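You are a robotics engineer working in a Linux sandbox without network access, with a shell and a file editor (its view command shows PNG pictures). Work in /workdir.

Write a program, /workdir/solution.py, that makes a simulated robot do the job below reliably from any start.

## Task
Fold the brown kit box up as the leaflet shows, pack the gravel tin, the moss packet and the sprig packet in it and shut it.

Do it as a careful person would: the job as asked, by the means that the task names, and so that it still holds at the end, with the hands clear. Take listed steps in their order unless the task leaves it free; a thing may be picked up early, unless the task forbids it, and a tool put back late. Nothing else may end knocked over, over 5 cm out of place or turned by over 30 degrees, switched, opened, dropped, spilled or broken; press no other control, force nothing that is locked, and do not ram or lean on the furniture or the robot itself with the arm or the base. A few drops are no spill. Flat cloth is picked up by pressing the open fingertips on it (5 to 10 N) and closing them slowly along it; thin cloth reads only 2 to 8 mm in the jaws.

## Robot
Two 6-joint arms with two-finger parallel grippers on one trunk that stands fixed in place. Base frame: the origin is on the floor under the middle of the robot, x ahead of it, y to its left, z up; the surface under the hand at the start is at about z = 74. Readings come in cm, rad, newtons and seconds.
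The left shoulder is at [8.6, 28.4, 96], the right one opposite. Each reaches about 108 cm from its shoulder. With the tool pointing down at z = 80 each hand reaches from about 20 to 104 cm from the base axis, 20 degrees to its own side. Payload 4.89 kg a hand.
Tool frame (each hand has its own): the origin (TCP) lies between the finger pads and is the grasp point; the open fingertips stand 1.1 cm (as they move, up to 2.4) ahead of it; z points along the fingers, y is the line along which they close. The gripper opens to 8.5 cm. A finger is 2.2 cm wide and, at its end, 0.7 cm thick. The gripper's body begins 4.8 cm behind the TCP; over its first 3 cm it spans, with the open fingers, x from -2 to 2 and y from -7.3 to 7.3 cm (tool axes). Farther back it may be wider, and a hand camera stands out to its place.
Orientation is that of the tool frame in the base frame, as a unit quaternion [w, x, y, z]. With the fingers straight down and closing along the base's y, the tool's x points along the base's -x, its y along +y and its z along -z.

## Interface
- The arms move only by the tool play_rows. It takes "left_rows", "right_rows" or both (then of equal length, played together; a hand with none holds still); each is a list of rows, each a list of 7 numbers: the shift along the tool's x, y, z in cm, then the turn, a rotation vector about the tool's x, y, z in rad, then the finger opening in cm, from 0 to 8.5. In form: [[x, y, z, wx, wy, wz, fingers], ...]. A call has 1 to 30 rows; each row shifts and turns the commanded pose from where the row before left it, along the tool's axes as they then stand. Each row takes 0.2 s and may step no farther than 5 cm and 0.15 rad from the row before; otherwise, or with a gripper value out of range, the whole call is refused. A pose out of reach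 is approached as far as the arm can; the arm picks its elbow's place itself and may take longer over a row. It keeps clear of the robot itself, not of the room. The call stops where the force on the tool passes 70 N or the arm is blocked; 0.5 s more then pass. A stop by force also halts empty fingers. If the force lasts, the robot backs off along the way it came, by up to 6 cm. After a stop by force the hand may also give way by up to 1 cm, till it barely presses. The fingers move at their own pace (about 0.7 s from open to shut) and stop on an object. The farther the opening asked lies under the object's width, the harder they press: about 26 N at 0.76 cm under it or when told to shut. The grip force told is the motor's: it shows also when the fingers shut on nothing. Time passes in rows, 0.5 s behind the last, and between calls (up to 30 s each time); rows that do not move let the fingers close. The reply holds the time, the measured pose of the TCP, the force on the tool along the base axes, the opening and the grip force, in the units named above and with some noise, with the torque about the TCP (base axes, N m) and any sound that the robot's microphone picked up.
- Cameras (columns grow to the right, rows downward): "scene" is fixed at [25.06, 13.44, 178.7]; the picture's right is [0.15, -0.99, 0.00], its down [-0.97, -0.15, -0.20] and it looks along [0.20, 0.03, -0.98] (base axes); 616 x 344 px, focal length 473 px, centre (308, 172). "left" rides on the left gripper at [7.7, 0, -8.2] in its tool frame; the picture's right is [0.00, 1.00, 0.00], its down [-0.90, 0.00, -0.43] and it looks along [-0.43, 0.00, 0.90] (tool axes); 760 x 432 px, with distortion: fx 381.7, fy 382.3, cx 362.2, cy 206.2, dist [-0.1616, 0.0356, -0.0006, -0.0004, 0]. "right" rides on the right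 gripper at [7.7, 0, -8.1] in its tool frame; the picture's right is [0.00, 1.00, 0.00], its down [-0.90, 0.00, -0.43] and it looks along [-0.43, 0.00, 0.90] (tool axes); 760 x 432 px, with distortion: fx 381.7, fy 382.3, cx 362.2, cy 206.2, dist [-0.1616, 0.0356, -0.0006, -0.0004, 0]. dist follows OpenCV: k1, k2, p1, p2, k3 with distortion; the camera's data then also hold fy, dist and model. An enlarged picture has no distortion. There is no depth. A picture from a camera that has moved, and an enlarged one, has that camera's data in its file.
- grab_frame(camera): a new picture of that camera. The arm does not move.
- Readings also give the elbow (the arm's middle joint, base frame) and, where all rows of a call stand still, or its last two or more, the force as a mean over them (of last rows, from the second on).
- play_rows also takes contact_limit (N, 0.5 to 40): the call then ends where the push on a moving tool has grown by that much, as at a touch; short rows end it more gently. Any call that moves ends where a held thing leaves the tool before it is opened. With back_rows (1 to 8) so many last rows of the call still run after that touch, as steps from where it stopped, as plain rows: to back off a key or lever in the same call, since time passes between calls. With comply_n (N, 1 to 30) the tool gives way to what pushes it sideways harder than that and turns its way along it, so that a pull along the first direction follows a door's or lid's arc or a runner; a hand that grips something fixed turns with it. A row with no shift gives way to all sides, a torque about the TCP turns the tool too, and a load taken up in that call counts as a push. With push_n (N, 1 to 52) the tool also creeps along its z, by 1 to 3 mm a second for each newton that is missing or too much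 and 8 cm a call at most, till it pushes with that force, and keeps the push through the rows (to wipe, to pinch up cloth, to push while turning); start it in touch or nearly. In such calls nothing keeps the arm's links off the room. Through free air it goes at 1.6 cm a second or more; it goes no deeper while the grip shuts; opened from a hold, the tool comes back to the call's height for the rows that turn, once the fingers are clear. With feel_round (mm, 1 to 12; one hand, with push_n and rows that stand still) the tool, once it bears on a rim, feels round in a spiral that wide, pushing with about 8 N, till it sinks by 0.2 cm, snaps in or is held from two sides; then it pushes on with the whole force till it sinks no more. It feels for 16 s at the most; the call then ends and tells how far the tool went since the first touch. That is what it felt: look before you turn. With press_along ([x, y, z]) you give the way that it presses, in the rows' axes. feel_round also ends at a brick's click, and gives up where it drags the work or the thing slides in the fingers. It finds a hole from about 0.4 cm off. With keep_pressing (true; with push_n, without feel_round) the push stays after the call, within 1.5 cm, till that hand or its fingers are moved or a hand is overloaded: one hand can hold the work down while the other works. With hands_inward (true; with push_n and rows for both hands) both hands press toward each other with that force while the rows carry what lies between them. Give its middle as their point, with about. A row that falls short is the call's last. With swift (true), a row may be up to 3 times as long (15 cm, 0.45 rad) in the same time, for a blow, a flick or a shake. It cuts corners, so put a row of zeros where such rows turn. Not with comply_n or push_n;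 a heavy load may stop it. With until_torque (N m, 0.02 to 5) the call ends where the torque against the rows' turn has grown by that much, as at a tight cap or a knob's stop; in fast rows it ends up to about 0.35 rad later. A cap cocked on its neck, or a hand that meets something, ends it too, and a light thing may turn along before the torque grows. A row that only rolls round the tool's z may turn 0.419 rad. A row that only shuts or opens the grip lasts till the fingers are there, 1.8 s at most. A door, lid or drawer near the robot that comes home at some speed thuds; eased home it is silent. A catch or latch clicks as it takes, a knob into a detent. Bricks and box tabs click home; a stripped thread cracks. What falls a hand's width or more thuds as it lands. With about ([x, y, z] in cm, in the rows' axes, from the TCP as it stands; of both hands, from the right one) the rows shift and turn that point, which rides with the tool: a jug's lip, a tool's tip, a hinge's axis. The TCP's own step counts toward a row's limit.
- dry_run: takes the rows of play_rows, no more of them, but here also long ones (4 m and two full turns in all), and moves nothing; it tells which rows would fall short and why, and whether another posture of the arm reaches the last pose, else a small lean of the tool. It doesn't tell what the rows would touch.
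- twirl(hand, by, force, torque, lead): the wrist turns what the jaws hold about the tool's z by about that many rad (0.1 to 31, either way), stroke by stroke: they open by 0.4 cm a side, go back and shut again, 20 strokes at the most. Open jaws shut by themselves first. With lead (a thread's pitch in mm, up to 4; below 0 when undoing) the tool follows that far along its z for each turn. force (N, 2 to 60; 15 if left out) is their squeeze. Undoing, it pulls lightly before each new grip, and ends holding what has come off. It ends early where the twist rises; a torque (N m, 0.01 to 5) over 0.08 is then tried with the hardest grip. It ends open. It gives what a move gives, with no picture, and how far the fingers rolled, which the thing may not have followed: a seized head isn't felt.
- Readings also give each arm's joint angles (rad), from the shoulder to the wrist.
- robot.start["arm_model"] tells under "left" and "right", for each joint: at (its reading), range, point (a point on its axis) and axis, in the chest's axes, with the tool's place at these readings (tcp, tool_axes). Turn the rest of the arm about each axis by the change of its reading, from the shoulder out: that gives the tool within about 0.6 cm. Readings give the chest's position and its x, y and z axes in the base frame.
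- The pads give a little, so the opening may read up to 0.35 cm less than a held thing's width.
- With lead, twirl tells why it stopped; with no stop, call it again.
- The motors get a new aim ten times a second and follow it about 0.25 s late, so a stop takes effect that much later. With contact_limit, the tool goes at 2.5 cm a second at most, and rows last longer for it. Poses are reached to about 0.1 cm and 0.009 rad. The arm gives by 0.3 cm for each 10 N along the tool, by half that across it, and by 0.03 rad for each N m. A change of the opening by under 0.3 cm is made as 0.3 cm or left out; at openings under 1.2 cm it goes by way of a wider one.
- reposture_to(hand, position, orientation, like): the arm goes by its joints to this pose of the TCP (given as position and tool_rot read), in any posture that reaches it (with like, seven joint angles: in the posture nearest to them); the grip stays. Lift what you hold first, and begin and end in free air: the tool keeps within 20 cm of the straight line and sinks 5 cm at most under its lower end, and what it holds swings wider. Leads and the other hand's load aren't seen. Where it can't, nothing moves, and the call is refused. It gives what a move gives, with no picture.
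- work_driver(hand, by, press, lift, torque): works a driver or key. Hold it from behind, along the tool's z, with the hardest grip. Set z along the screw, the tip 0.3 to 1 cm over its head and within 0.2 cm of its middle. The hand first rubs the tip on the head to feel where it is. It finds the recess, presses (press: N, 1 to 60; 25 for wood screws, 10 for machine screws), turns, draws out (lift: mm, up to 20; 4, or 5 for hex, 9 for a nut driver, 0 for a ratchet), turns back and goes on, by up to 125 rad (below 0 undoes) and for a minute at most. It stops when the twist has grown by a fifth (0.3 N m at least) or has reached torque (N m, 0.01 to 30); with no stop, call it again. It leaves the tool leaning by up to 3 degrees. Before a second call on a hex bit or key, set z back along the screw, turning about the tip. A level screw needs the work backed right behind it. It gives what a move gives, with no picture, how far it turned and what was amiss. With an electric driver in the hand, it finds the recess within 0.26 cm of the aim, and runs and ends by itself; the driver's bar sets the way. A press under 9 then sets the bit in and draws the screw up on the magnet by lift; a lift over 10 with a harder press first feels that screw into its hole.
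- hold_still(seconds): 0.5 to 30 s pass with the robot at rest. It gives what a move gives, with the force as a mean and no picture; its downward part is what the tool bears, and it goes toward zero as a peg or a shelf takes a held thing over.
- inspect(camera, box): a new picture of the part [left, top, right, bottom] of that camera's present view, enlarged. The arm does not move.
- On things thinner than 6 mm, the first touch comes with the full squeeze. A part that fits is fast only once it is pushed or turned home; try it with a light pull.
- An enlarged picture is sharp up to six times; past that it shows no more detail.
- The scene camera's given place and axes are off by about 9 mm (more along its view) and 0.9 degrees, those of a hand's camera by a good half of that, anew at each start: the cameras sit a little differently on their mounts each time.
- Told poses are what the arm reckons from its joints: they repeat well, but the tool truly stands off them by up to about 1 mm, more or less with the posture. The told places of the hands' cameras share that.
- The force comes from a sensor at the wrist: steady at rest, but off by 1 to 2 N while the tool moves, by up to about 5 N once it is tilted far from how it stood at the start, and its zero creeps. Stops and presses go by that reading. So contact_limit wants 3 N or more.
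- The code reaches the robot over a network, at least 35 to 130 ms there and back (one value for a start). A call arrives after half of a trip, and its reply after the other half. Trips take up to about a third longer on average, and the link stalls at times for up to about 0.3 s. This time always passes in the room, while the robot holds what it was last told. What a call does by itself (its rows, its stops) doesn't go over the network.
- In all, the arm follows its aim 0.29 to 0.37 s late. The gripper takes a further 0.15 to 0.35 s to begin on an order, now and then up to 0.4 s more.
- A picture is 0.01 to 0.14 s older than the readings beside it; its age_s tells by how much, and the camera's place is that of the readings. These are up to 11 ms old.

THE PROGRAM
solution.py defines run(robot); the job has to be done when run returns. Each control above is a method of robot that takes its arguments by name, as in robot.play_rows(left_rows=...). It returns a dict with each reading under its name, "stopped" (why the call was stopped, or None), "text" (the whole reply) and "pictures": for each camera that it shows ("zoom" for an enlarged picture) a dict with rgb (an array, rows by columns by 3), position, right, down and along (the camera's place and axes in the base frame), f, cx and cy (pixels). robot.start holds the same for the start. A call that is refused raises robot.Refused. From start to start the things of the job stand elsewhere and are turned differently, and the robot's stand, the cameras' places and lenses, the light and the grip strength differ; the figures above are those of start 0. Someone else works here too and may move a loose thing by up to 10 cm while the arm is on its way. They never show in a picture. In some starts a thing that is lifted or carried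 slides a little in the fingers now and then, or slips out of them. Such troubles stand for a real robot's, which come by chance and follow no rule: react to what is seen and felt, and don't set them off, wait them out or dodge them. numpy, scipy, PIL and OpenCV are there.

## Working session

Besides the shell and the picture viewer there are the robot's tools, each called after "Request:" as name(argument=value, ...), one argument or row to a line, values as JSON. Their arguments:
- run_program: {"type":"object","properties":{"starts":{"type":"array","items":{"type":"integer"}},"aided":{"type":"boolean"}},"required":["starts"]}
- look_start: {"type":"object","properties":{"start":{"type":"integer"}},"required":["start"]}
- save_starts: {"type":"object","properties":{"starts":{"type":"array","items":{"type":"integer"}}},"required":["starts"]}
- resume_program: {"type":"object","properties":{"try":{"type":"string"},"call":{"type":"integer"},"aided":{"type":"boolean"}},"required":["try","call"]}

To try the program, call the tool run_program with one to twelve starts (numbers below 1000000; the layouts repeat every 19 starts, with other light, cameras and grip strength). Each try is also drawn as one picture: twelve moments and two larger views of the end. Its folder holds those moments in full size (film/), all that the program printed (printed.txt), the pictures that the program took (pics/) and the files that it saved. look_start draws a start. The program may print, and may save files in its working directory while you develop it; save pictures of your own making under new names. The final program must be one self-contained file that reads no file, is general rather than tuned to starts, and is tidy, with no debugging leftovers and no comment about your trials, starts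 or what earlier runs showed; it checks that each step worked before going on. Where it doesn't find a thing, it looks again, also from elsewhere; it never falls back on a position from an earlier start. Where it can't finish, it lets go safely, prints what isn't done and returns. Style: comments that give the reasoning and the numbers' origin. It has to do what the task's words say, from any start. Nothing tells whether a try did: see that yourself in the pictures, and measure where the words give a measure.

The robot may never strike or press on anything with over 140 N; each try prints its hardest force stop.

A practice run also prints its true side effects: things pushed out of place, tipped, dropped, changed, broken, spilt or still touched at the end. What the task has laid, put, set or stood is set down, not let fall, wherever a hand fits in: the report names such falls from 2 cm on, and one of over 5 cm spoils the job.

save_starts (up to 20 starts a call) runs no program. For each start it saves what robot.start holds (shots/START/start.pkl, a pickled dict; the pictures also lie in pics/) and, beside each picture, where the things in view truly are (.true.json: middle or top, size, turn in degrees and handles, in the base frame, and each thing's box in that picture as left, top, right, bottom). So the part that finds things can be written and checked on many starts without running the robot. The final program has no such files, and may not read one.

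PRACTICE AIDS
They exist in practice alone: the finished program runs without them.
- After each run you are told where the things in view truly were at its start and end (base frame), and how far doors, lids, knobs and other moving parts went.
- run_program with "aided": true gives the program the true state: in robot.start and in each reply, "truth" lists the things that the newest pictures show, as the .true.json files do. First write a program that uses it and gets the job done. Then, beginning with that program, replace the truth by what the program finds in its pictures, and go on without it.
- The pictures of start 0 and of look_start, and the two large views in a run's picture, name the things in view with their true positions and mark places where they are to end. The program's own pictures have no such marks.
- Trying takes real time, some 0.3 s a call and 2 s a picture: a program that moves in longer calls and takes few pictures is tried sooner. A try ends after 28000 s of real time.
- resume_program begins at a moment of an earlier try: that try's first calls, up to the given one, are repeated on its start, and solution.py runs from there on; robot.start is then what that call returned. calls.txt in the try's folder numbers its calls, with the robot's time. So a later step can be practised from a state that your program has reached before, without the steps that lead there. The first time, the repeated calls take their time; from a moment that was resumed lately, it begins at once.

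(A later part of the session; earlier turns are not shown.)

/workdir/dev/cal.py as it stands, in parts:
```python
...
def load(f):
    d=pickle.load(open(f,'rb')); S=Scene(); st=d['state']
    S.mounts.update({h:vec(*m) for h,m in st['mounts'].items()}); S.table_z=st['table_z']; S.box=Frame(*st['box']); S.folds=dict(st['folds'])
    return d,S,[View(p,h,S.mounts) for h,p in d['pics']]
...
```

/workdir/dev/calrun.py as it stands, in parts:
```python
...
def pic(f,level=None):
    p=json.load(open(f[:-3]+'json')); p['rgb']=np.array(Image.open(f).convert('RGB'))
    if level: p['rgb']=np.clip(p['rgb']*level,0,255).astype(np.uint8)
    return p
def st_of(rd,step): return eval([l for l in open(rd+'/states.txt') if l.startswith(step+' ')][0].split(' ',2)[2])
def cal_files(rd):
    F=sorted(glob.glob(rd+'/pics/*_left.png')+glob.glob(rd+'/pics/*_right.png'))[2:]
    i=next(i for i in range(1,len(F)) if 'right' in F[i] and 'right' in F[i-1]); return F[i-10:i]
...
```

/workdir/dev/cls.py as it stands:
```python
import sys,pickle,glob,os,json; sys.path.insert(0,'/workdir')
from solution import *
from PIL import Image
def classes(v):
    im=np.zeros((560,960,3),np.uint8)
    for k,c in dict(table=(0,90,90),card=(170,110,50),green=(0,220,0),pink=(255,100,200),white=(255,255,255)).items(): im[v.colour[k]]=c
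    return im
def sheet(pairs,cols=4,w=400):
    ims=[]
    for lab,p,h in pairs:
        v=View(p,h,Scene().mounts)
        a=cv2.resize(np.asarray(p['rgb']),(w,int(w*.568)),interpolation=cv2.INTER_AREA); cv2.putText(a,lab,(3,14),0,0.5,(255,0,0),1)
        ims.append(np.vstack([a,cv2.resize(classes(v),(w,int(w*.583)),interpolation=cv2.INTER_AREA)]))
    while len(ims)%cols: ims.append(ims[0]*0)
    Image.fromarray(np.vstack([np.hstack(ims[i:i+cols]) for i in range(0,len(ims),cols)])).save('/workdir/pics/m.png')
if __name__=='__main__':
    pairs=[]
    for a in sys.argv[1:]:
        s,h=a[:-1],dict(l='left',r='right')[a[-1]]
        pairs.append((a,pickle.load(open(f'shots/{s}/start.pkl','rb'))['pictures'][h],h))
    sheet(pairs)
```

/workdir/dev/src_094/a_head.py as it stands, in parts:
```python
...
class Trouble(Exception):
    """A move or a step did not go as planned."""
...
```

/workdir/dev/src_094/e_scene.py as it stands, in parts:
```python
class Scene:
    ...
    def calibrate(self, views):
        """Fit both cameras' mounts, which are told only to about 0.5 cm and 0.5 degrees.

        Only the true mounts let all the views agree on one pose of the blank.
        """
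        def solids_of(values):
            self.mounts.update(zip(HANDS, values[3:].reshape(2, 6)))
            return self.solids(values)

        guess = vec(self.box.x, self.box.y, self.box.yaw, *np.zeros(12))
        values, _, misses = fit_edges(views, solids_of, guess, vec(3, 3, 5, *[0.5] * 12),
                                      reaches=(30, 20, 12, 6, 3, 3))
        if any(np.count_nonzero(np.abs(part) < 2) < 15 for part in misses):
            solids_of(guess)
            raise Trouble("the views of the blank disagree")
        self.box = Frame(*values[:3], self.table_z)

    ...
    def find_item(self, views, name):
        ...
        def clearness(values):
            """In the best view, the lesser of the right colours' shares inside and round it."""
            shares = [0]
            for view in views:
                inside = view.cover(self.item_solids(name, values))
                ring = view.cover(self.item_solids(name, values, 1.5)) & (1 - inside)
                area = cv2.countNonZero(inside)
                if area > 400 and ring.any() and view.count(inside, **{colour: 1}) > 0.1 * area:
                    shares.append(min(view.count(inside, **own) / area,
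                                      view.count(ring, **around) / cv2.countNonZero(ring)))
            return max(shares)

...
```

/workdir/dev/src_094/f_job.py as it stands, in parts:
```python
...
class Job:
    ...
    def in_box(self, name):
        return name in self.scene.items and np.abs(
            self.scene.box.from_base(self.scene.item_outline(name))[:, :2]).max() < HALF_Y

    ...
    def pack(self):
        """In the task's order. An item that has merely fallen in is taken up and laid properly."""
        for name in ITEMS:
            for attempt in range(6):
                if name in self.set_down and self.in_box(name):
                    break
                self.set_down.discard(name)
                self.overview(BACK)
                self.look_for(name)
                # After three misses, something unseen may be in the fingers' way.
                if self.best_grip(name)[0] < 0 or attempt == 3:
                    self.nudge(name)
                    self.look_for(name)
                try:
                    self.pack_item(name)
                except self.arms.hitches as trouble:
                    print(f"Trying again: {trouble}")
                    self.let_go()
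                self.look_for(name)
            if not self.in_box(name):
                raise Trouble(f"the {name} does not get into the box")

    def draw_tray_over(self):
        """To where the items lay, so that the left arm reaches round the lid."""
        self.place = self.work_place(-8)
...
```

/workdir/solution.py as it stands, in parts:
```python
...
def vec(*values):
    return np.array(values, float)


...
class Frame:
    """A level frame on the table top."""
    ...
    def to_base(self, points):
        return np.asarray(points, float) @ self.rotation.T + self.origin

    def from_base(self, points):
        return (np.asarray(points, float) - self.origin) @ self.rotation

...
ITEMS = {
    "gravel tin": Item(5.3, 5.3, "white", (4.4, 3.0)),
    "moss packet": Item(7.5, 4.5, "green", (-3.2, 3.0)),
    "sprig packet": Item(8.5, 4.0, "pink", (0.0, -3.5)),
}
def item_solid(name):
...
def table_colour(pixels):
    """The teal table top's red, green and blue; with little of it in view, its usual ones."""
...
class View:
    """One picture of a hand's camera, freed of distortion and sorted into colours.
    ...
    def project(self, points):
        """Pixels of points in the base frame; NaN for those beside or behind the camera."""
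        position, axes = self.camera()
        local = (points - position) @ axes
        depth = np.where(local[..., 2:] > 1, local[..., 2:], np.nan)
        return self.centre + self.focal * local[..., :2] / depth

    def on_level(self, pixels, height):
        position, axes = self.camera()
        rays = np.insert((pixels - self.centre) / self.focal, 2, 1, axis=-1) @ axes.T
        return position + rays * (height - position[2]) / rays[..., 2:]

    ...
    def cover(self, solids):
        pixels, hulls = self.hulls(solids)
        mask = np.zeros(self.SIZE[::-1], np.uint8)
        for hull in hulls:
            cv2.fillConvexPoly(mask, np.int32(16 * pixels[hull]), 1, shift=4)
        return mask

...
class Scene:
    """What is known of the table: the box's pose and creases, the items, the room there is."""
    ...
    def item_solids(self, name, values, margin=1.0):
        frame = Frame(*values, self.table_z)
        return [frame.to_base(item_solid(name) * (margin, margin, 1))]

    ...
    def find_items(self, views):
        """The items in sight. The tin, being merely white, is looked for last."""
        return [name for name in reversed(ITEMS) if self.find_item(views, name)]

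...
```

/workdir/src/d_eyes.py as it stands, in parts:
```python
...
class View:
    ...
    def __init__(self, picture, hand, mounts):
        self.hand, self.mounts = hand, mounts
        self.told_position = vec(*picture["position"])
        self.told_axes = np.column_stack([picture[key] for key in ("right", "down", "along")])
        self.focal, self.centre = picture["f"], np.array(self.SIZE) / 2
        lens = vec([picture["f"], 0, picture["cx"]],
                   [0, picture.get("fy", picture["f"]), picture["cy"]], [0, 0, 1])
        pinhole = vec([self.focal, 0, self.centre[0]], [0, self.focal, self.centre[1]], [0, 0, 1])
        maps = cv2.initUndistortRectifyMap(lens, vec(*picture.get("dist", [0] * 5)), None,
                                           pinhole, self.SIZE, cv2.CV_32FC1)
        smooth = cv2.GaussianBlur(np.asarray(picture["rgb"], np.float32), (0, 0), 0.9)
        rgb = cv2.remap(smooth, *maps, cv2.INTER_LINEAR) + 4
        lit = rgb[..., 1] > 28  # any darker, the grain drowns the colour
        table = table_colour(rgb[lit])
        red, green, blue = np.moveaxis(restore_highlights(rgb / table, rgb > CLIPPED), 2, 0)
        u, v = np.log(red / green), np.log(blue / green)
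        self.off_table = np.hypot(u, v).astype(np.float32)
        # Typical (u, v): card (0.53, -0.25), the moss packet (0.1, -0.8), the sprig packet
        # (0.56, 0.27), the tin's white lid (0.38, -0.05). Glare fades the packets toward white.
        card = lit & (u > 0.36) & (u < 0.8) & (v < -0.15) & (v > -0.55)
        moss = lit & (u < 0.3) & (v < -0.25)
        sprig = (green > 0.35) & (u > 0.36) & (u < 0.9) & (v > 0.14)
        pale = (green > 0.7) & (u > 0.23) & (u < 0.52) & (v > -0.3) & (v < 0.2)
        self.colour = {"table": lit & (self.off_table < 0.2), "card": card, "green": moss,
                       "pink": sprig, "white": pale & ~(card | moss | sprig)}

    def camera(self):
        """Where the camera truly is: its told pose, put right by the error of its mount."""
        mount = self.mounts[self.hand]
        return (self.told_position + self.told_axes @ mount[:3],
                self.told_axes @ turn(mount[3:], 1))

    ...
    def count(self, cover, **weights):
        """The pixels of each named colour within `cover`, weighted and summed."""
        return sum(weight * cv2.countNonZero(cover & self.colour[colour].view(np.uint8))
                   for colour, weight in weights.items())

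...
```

View /workdir/pics/m.png

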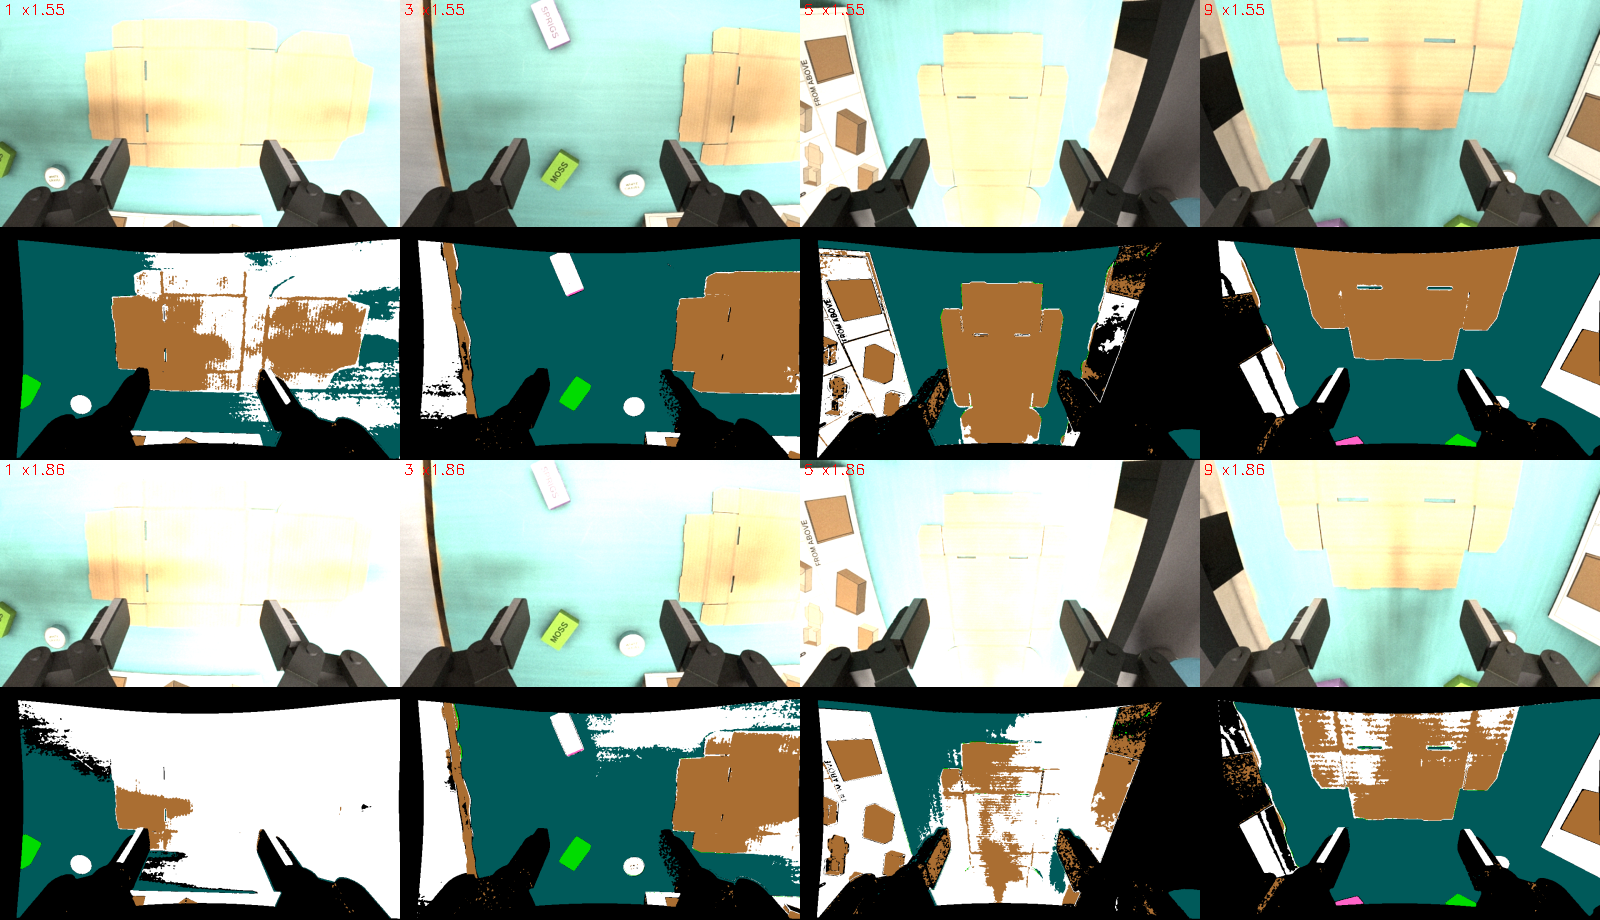

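```bash
cd /workdir && cat > dev/itemgain.py <<'E'
import sys; A=sys.argv[1:]; sys.argv=['x']; exec(open('/workdir/dev/calrun.py').read().split('def one')[0])
import solution
from multiprocessing import Pool
def one(a):
    rd,target=a
    s=int(rd.split('start')[1]); T={x['name']:x for x in json.load(open(f'shots/{s%19}/pics/000_scene.true.json'))['things']}
    st=st_of(rd,'pack'); S=Scene(); S.table_z=st['table_z']; S.mounts.update({h:vec(*m) for h,m in st['mounts'].items()}); box=S.box=Frame(*st['box'])
    G=np.median([solution.table_colour((pic(f)['rgb'].reshape(-1,3)+4.0)[::3])[1] for f in cal_files(rd) if 'right' in f])
    F=sorted(glob.glob(rd+'/pics/*_right.png')); L={f[:-10] for f in F}
    out={k:'' for k in ITEMS}; odd=[]
    for f in F:
        p=pic(f,target/G if target else None)
        # only the pack's own looks: camera on the -x side, low
        if abs(p['right'][1])<0.95 or p['position'][2]>74+32 or p['along'][0]<0.3: continue
        v=View(p,'right',S.mounts); S.items={}; found=S.find_items([v])
        aim=v.on_level(v.centre[None],76)[0]
        for name in ITEMS:
            c='.'
            if name in found:
                it=S.items[name]; d=np.hypot(it.x-T[name]['centre'][0],it.y-T[name]['centre'][1]); sp=vec(*ITEMS[name].spot,0)
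                d2=np.linalg.norm(box.from_base(it.origin)-sp)
                c='t' if d<1 else 'b' if d2<1.5 else 'X'
            out[name]+=c
    return f'{rd[5:]} {target:.0f} '+' '.join(out.values())
for o in Pool(2).imap(one,[(rd,float(t)) for rd in A[1:] for t in A[0].split(',')]): print(o)
E
time python3 dev/itemgain.py 0,95,190,210,230,250 runs/094_start3[2-46-9] runs/094_start40
```

```text
094_start32 0 tb.b.b ..tb.b ..t.tb
094_start32 95 tb.b.b ..tb.b ..t.tb
094_start32 190 tb.b.b ..tb.b ..t.tb
094_start32 210 tb.b.b ..tb.b ..t.tb
094_start32 230 tb.b.b ..tb.b ..t.tb
094_start32 250 tb.b.b ..tb.b ..t.tb
094_start33 0 .tb.b.b tt.tb.b .....tb
094_start33 95 .tb.b.b tt.tb.b .....tb
094_start33 190 .t..b.b tt.tb.b .....tb
094_start33 210 .t..b.b tt.tb.b .t...tb
094_start33 230 .t..b.b tt.tb.b .t....b
094_start33 250 .t..b.b tt.tb.b .t....b
094_start34 0 tb.b.b t.tb.b ..t.tb
094_start34 95 tb.b.b t.tb.b ..t.tb
094_start34 190 tb.b.b t.tb.b ..t.tb
094_start34 210 tb.b.b t.tb.b ..t.tb
094_start34 230 tb.b.b t.tb.b ..t.tb
094_start34 250 tb.b.b t.tb.b ..t.tb
094_start36 0 tb.b.b ..tb.b t.t.tb
094_start36 95 tb.b.b ..tb.b t.t.tb
094_start36 190 tb.b.b ..tb.b t.t.tb
094_start36 210 tb.b.b ..tb.b t.t.tb
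094_start36 230 tb.b.b ..tb.b t.t.tb
094_start36 250 tb.b.b ..tb.b t.t.tb
094_start37 0 tb.b.b ..tb.b ..t.tb
094_start37 95 tb.b.b ..tb.b ..t.tb
094_start37 190 tb.b.b ..tb.b ..t.tb
094_start37 210 tb.b.b ..tb.b ..t.tb
094_start37 230 tb.b.b ..tb.b ..t.tb
094_start37 250 tb.b.b ..tb.b ..t.tb
094_start38 0 tb.b.b ..tb.b X..ttb
094_start38 95 tb.b.b ..tb.b ...ttb
094_start38 190 tb.b.b ..tb.b X..ttb
094_start38 210 tb.b.b ..tb.b X..ttb
094_start38 230 tb.b.b ..tb.b X..ttb
094_start38 250 tb.b.b ..tb.b X..ttb
094_start39 0 tbXb.b t.tb.b ..t.tb
094_start39 95 tbXb.b t.tb.b ..t.tb
094_start39 190 tbXb.b t.tb.b ..t.tb
094_start39 210 tbXb.b t.tb.b ..t.tb
094_start39 230 tbXb.b t.tb.b ..t.tb
094_start39 250 tbXb.b t.tb.b ..t.tb
094_start40 0 tb....b.b ..tXXXb.b t...t..tb
094_start40 95 tb....b.b ..tXXXb.b t...t..tb
094_start40 190 tb....b.b ..tXXXb.b t...t..tb
094_start40 210 tb....b.b ..tXXXb.b t...t..tb
094_start40 230 tb....b.b ..tXXXb.b t...t..tb
094_start40 250 tb....b.b ..tXXXb.b t...t..tb
real	0m33.374s
user	1m2.439s
sys	0m2.134s
```

```bash
cd /workdir && cat > /tmp/v.py <<'E'
import sys; A=sys.argv[1:]; sys.argv=['x']; exec(open('/workdir/dev/calrun.py').read().split('def one')[0]); exec(open('/workdir/dev/cls.py').read().split("if __name__")[0])
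def looks(rd):
    return [f for f in sorted(glob.glob(rd+'/pics/*_right.png')) for p in [json.load(open(f[:-3]+'json'))] if not(abs(p['right'][1])<0.95 or p['position'][2]>74+32 or p['along'][0]<0.3)]
L=looks('runs/094_start33')
sheet([('33/2',pic(L[2]),'right'),('33/2 190',pic(L[2],190/141),'right'),('33/2 230',pic(L[2],230/141),'right'),('33/5',pic(L[5]),'right'),('33/5 230',pic(L[5],230/141),'right'),('39/2',pic(looks('runs/094_start39')[2]),'right'),('38/0',pic(looks('runs/094_start38')[0]),'right'),('33/0',pic(L[0]),'right')])
E
python3 /tmp/v.py; grep "find_item" runs/094_start39/log.txt | sed -n 4,20p
```

```text
   #23 find_item sprig packet [ 56.84 -14.6  -88.  ] err [ 0.34 -0.9   2.  ] 
   #24 find_item moss packet [ 38.25  -8.55 -53.  ] err [-0.05 -0.05  0.  ] 
   #25 find_item gravel tin [27.66 -5.41  0.  ] err [ 0.06 -0.01 50.  ] 
   #26 find_item sprig packet [ 56.84 -14.6  -88.  ] err [ 0.34 -0.9   2.  ] 
   #27 find_item moss packet [ 38.25  -8.55 -53.  ] err [-0.05 -0.05  0.  ] 
   #28 find_item gravel tin [49.03 25.05  0.  ] err [ 0.13  0.05 52.  ] 
   #30 find_item sprig packet [ 56.55 -13.7  -90.  ] err [0.05 0.   0.  ] 
   #31 find_item moss packet [ 38.28  -8.46 -53.  ] err [-0.02  0.04  0.  ] 
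   #32 find_item gravel tin [50.54 28.12  0.  ] err [ 1.64  3.12 52.  ] 
   #33 find_item sprig packet [ 56.55 -13.7  -90.  ] err [0.05 0.   0.  ] 
   #34 find_item moss packet [41.62 25.49 -3.  ] err [ 0.12 -0.01  0.  ] 
   #35 find_item gravel tin [49.68 24.95  0.  ] err [ 0.78 -0.05 52.  ] 
   #37 find_item sprig packet [ 56.5  -13.66 -89.  ] err [-0.    0.04  1.  ] 
   #38 find_item moss packet [41.62 25.49 -3.  ] err [ 0.12 -0.01  0.  ] 
   #39 find_item gravel tin [49.68 24.95  0.  ] err [ 0.78 -0.05 52.  ] 
   #40 find_item sprig packet [44.29 18.73 -3.  ] err [0.09 0.03 0.  ] 
   #41 find_item moss packet [41.52 25.65 -3.  ] err [0.02 0.15 0.  ] 
```

View /workdir/pics/m.png

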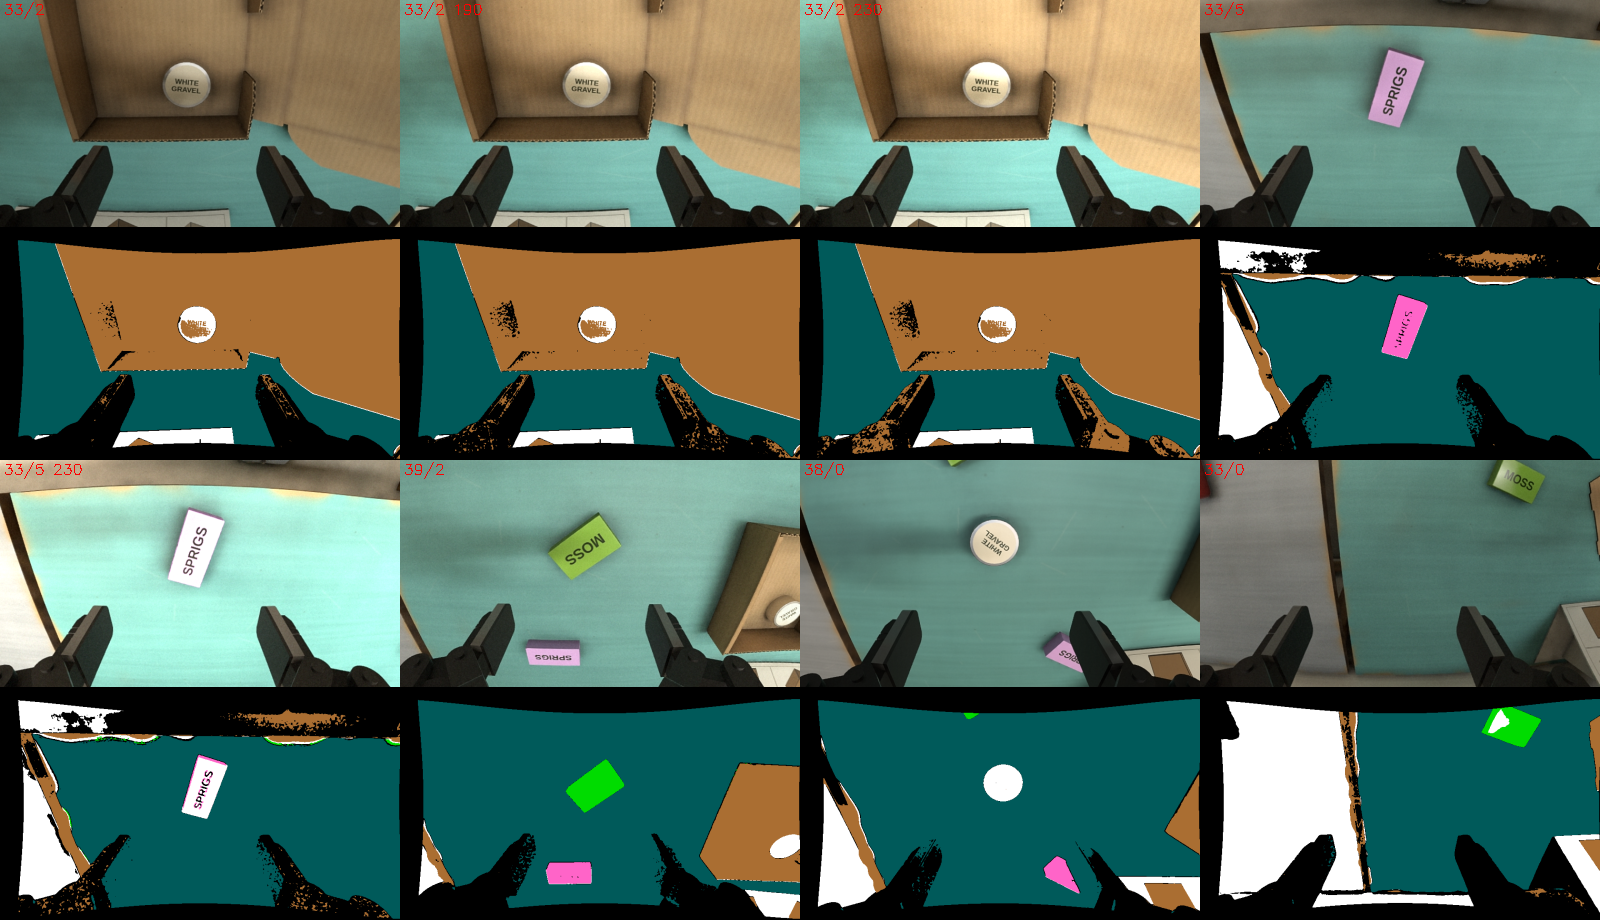

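```bash
cd /workdir && cat > dev/tincol.py <<'E'
import sys; A=sys.argv[1:]; sys.argv=['x']; exec(open('/workdir/dev/calrun.py').read().split('def one')[0])
import solution
from multiprocessing import Pool
def rel(p,v):
    lens = vec([p["f"], 0, p["cx"]],[0, p["fy"], p["cy"]], [0, 0, 1]); pin = vec([v.focal, 0, v.centre[0]], [0, v.focal, v.centre[1]], [0, 0, 1])
    maps = cv2.initUndistortRectifyMap(lens, vec(*p["dist"]), None,pin, v.SIZE, cv2.CV_32FC1)
    rgb=cv2.remap(cv2.GaussianBlur(np.asarray(p['rgb'],np.float32),(0,0),0.9),*maps,cv2.INTER_LINEAR)+4
    return rgb/table_colour(rgb[rgb[...,1]>28])
def one(rd):
    try: st=st_of(rd,'pack'); en=st_of(rd,'draw_tray_over')
    except Exception: return []
    S=Scene(); S.table_z=st['table_z']; S.mounts.update({h:vec(*m) for h,m in st['mounts'].items()}); S.box=Frame(*st['box'])
    tin=en['items']['gravel tin']; out=[]
    for f in sorted(glob.glob(rd+'/pics/*_right.png')):
        p=pic(f)
        if abs(p['right'][1])<0.95 or p['position'][2]>74+32 or p['along'][0]<0.3: continue
        v=View(p,'right',S.mounts); c=v.project(vec(*tin[:2],76.3))
        if not (np.abs(c-v.centre)<(260,170)).all(): continue
        r=rel(p,v); top=Frame(*tin[:3],74).to_base(item_solid('gravel tin')[18:]*(0.85,0.85,1.15))
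        ins=v.cover([top]).astype(bool); ring=(v.cover(S.item_solids('gravel tin',tin[:3],1.6))-v.cover(S.item_solids('gravel tin',tin[:3],1.25))).astype(bool)&v.colour['card']
        U,V=np.log(r[...,0]/r[...,1]),np.log(r[...,2]/r[...,1]); G=r[...,1]
        if np.median(G[ins])<1.2*np.median(G[ring]): continue
        q=lambda a,m,ps:np.percentile(a[m],ps)
        out.append((f[5:],*q(U,ins,[50,90]),*q(V,ins,[10,50]),*q(U-V,ins,[50,90]),*q(G,ins,[25,50]),v.colour['white'][ins].mean(),*q(U,ring,[10,50]),*q(V,ring,[50,90]),*q(U-V,ring,[2,10,50]),*q(G,ring,[50,90])))
    return out
R=[r for o in Pool(2).map(one,A) for r in o]
R.sort(key=lambda r:r[9])
print(len(R),'u50 u90 v10 v50 w50 w90 g25 g50 white | u10 u50 v50 v90 w2 w10 w50 g50 g90')
for r in R[:14]+R[-5:]: print(r[0][:24],np.array(r[1:10]),np.array(r[10:]))
a=np.array([r[1:] for r in R]); print(np.percentile(a,[0,5,50,95,100],axis=0))
E
time python3 dev/tincol.py runs/094_start* runs/090_start* runs/089_start* runs/088_start*
```

```text
47 u50 u90 v10 v50 w50 w90 g25 g50 white | u10 u50 v50 v90 w2 w10 w50 g50 g90
090_start19/pics/248_rig [ 0.57  0.58 -0.27 -0.24  0.81  0.84  0.71  0.78  0.  ] [ 0.55  0.58 -0.27 -0.22  0.75  0.77  0.85  0.53  0.83]
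090_start23/pics/258_rig [ 0.53  0.56 -0.28 -0.26  0.8   0.84  0.69  0.77  0.  ] [ 0.52  0.56 -0.27 -0.22  0.72  0.74  0.82  0.57  0.86]
090_start24/pics/253_rig [ 0.56  0.57 -0.25 -0.24  0.8   0.81  0.74  0.81  0.  ] [ 0.54  0.56 -0.24 -0.22  0.75  0.77  0.8   0.65  0.84]
090_start29/pics/269_rig [ 0.57  0.58 -0.29 -0.25  0.82  0.87  0.68  0.72  0.  ] [ 0.55  0.59 -0.29 -0.23  0.76  0.78  0.88  0.59  0.8 ]
090_start30/pics/248_rig [ 0.57  0.58 -0.28 -0.25  0.82  0.85  0.62  0.69  0.  ] [ 0.56  0.57 -0.27 -0.23  0.76  0.79  0.84  0.52  0.77]
094_start33/pics/274_rig [ 0.47  0.5  -0.19 -0.15  0.62  0.67  0.84  0.96  0.54] [ 0.58  0.6  -0.27 -0.23  0.77  0.81  0.87  0.6   0.88]
094_start40/pics/269_rig [ 0.43  0.45 -0.19 -0.13  0.56  0.62  0.68  0.75  0.64] [ 0.54  0.56 -0.25 -0.23  0.76  0.78  0.81  0.6   0.95]
094_start34/pics/268_rig [ 0.42  0.44 -0.16 -0.12  0.55  0.59  0.73  0.79  0.79] [ 0.54  0.55 -0.25 -0.22  0.75  0.77  0.8   0.64  0.87]
094_start36/pics/247_rig [ 0.42  0.44 -0.15 -0.12  0.55  0.58  0.78  0.87  0.84] [ 0.54  0.56 -0.25 -0.22  0.75  0.77  0.81  0.63  0.89]
094_start38/pics/247_rig [ 0.4   0.41 -0.15 -0.09  0.49  0.54  0.86  0.96  0.86] [ 0.52  0.55 -0.25 -0.22  0.72  0.75  0.8   0.64  0.95]
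090_start29/pics/309_rig [ 0.42  0.44 -0.15 -0.1   0.53  0.59  0.94  1.08  0.88] [ 0.54  0.56 -0.25 -0.23  0.74  0.77  0.81  0.69  0.88]
094_start37/pics/247_rig [ 0.42  0.44 -0.13 -0.09  0.51  0.57  0.8   0.92  0.9 ] [ 0.55  0.56 -0.25 -0.22  0.76  0.78  0.8   0.76  0.95]
090_start23/pics/298_rig [ 0.39  0.41 -0.14 -0.08  0.48  0.56  0.84  1.12  0.92] [ 0.51  0.53 -0.24 -0.21  0.71  0.73  0.77  0.77  0.89]
094_start32/pics/247_rig [ 0.46  0.47 -0.14 -0.12  0.58  0.61  1.01  1.12  0.93] [ 0.57  0.59 -0.25 -0.21  0.76  0.78  0.85  0.68  1.01]
090_start28/pics/290_rig [ 0.43  0.45 -0.1  -0.07  0.51  0.55  1.23  1.34  1.  ] [ 0.54  0.57 -0.21 -0.18  0.7   0.72  0.78  0.71  0.82]
090_start21/pics/359_rig [ 0.43  0.44 -0.11 -0.09  0.53  0.55  1.22  1.29  1.  ] [ 0.54  0.56 -0.24 -0.2   0.73  0.75  0.8   0.74  0.9 ]
094_start39/pics/272_rig [ 0.34  0.36 -0.03 -0.    0.35  0.37  1.37  1.59  1.  ] [ 0.51  0.53 -0.23 -0.2   0.69  0.71  0.75  0.75  0.9 ]
094_start39/pics/292_rig [ 0.34  0.37 -0.02  0.02  0.33  0.38  1.41  1.62  1.  ] [ 0.52  0.54 -0.23 -0.2   0.68  0.73  0.77  0.77  0.9 ]
090_start25/pics/329_rig [ 0.38  0.39 -0.03 -0.01  0.39  0.41  1.43  1.63  1.  ] [ 0.54  0.56 -0.23 -0.21  0.73  0.76  0.79  0.78  0.9 ]
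[[ 0.33  0.36 -0.29 -0.26  0.26  0.37  0.62  0.69  0.    0.51  0.53 -0.29 -0.25  0.68  0.7   0.74  0.52  0.71]
 [ 0.33  0.39 -0.27 -0.25  0.28  0.39  0.68  0.76  0.    0.51  0.53 -0.27 -0.23  0.7   0.72  0.77  0.57  0.78]
 [ 0.41  0.42 -0.11 -0.07  0.48  0.52  1.11  1.29  0.95  0.54  0.56 -0.24 -0.22  0.74  0.76  0.8   0.72  0.9 ]
 [ 0.56  0.58 -0.02  0.05  0.81  0.84  1.45  1.8   1.    0.56  0.58 -0.21 -0.18  0.78  0.8   0.85  0.92  1.05]
 [ 0.57  0.58 -0.02  0.07  0.82  0.87  1.52  1.84  1.    0.58  0.6  -0.2  -0.17  0.8   0.81  0.88  0.94  1.08]]
real	0m10.376s
user	0m18.387s
sys	0m1.083s
```

```bash
cd /workdir && python3 - <<'E'
p='src/d_eyes.py'; s=open(p).read()
old=s[s.index("        pale = (green > 0.7)"):s.index("    def camera(self)")]
new='''        # In the box the card's glow warms the tin, up to 0.67 in u - v; the card there is beyond.
        pale = (green > 0.55) & (u > 0.23) & (u - v < 0.67) & (np.abs(v + 0.05) < 0.25)
        self.colour = {"table": lit & (self.off_table < 0.2), "card": card, "green": moss,
                       "pink": sprig, "white": pale & (u < 0.55) & ~(moss | sprig)}

'''
s=s.replace(old,new); open(p,'w').write(s)
p='src/e_scene.py'; s=open(p).read()
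s=s.replace("view.count(inside, **{colour: 1}) > 0.1 * area","view.count(inside, **{colour: 1}) > area / 20")
open(p,'w').write(s)
E
./mk.py final; python3 dev/itemgain.py 0,95,190,230,260 runs/094_start3[34] runs/094_start40; time python3 dev/allitems.py runs/094_start3[2-46-9]
```

```text
094_start33 0 .tb.b.b tt.tb.b .t...tb
094_start33 95 .tb.b.b tt.tb.b .t...tb
094_start33 190 .tb.b.b tt.tb.b .t...tb
094_start33 230 .tb.b.b tt.tb.b .t....b
094_start33 260 .tb.b.b tt.tb.b .t....b
094_start34 0 tb.b.b t.tb.b ..t.tb
094_start34 95 tb.b.b t.tb.b ..t.tb
094_start34 190 tb.b.b t.tb.b ..t.tb
094_start34 230 tb.b.b t.tb.b ..t.tb
094_start34 260 tb.b.b t.tb.b ..t.tb
094_start40 0 tb....b.b ..tXXXb.b t...t..tb
094_start40 95 tb....b.b ..tXXXb.b t...t..tb
094_start40 190 tb....b.b ..tXXXb.b t...t..tb
094_start40 230 tb....b.b ..tXXXb.b t...t..tb
094_start40 260 tb....b.b ..tXXXb.b t...t..tb
runs/094_start32 [19, 14, 10] [0.15 0.32 0.39]
runs/094_start33 [14, 13, 9] [0.16 0.36 1.37]
runs/094_start34 [13, 13, 12] [0.15 0.2  0.27]
runs/094_start36 [14, 18, 14] [0.16 0.23 0.34]
runs/094_start37 [19, 11, 13] [0.22 0.37 0.46]
runs/094_start38 [14, 11, 21] [0.1  0.26 1.28]
  odd 094_start39/pics/259_right.png gravel tin [50.47 28.11  0.  ] 40.6 3.5 33.2
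runs/094_start39 [16, 15, 13] [0.11 0.22 0.49]
real	0m32.379s
user	0m32.695s
sys	0m1.105s
```

```bash
cd /workdir && python3 - <<'E'
p='src/d_eyes.py'; s=open(p).read()
old=s[s.index("        # In the box the card's glow"):s.index("    def camera(self)")]
new='''        # In the box the card's glow warms the tin, to a u - v of 0.67; the card there lies beyond.
        pale = (green > 0.55) & (u > 0.23) & (u < 0.55) & (u - v < 0.67) & (v > -0.3) & (v < 0.2)
        self.colour = {"table": lit & (self.off_table < 0.2), "card": card, "green": moss,
                       "pink": sprig, "white": pale & ~(moss | sprig)}

'''
s=s.replace(old,new); open(p,'w').write(s)
p='src/e_scene.py'; s=open(p).read()
old='''        if any(np.count_nonzero(np.abs(part) < 2) < 15 for part in misses):
'''
new='''        # Glare may blind a view or two; a wrong fit finds next to no edges in most of them.
        if sum(np.count_nonzero(np.abs(part) < 2) < 15 for part in misses) > 2:
'''
assert old in s; s=s.replace(old,new); open(p,'w').write(s)
p='src/f_job.py'; s=open(p).read()
old='''            if not self.in_box(name):
                raise Trouble(f"the {name} does not get into the box")
'''
new='''            if not self.in_box(name):
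                raise Trouble(f"the {name} does not get into the box")
        if not all(map(self.in_box, ITEMS)):  # the last look has taken in all three
            raise Trouble("an item has left the box")
'''
assert old in s; s=s.replace(old,new); open(p,'w').write(s)
E
SAVE=0 ./mk.py dev - && awk 'length>100' src/*.py; python3 - <<'E'
import pickle,numpy as np
r=pickle.load(open('/workdir/dev/expo.pkl','rb'))
for h in ('left','right'):
    a=sorted([x for x in r if x[1]==h and x[9]>0.9],key=lambda x:x[6])
    print(h,'dark',[(x[0],int(x[6])) for x in a[:5]],'bright',[(x[0],int(x[6])) for x in a[-6:]])
    a.sort(key=lambda x:x[5]/x[7]); print('  cast',[(x[0],round(x[5]/x[7],2)) for x in a[:3]+a[-3:]])
E
```

```text
left dark [(9, 103), (1141, 106), (1137, 110), (1043, 113), (17, 114)] bright [(1081, 207), (1134, 209), (1104, 213), (35, 234), (10, 236), (1055, 247)]
  cast [(6, np.float64(0.64)), (1098, np.float64(0.64)), (13, np.float64(0.65)), (1134, np.float64(0.87)), (9, np.float64(0.9)), (1153, np.float64(0.97))]
right dark [(1123, 95), (1063, 98), (1114, 102), (1057, 104), (1137, 105)] bright [(1015, 196), (1081, 196), (1108, 196), (1142, 196), (1055, 199), (1083, 215)]
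  cast [(1066, np.float64(0.63)), (1048, np.float64(0.63)), (1118, np.float64(0.65)), (1036, np.float64(0.87)), (1095, np.float64(0.88)), (1065, np.float64(0.89))]
```

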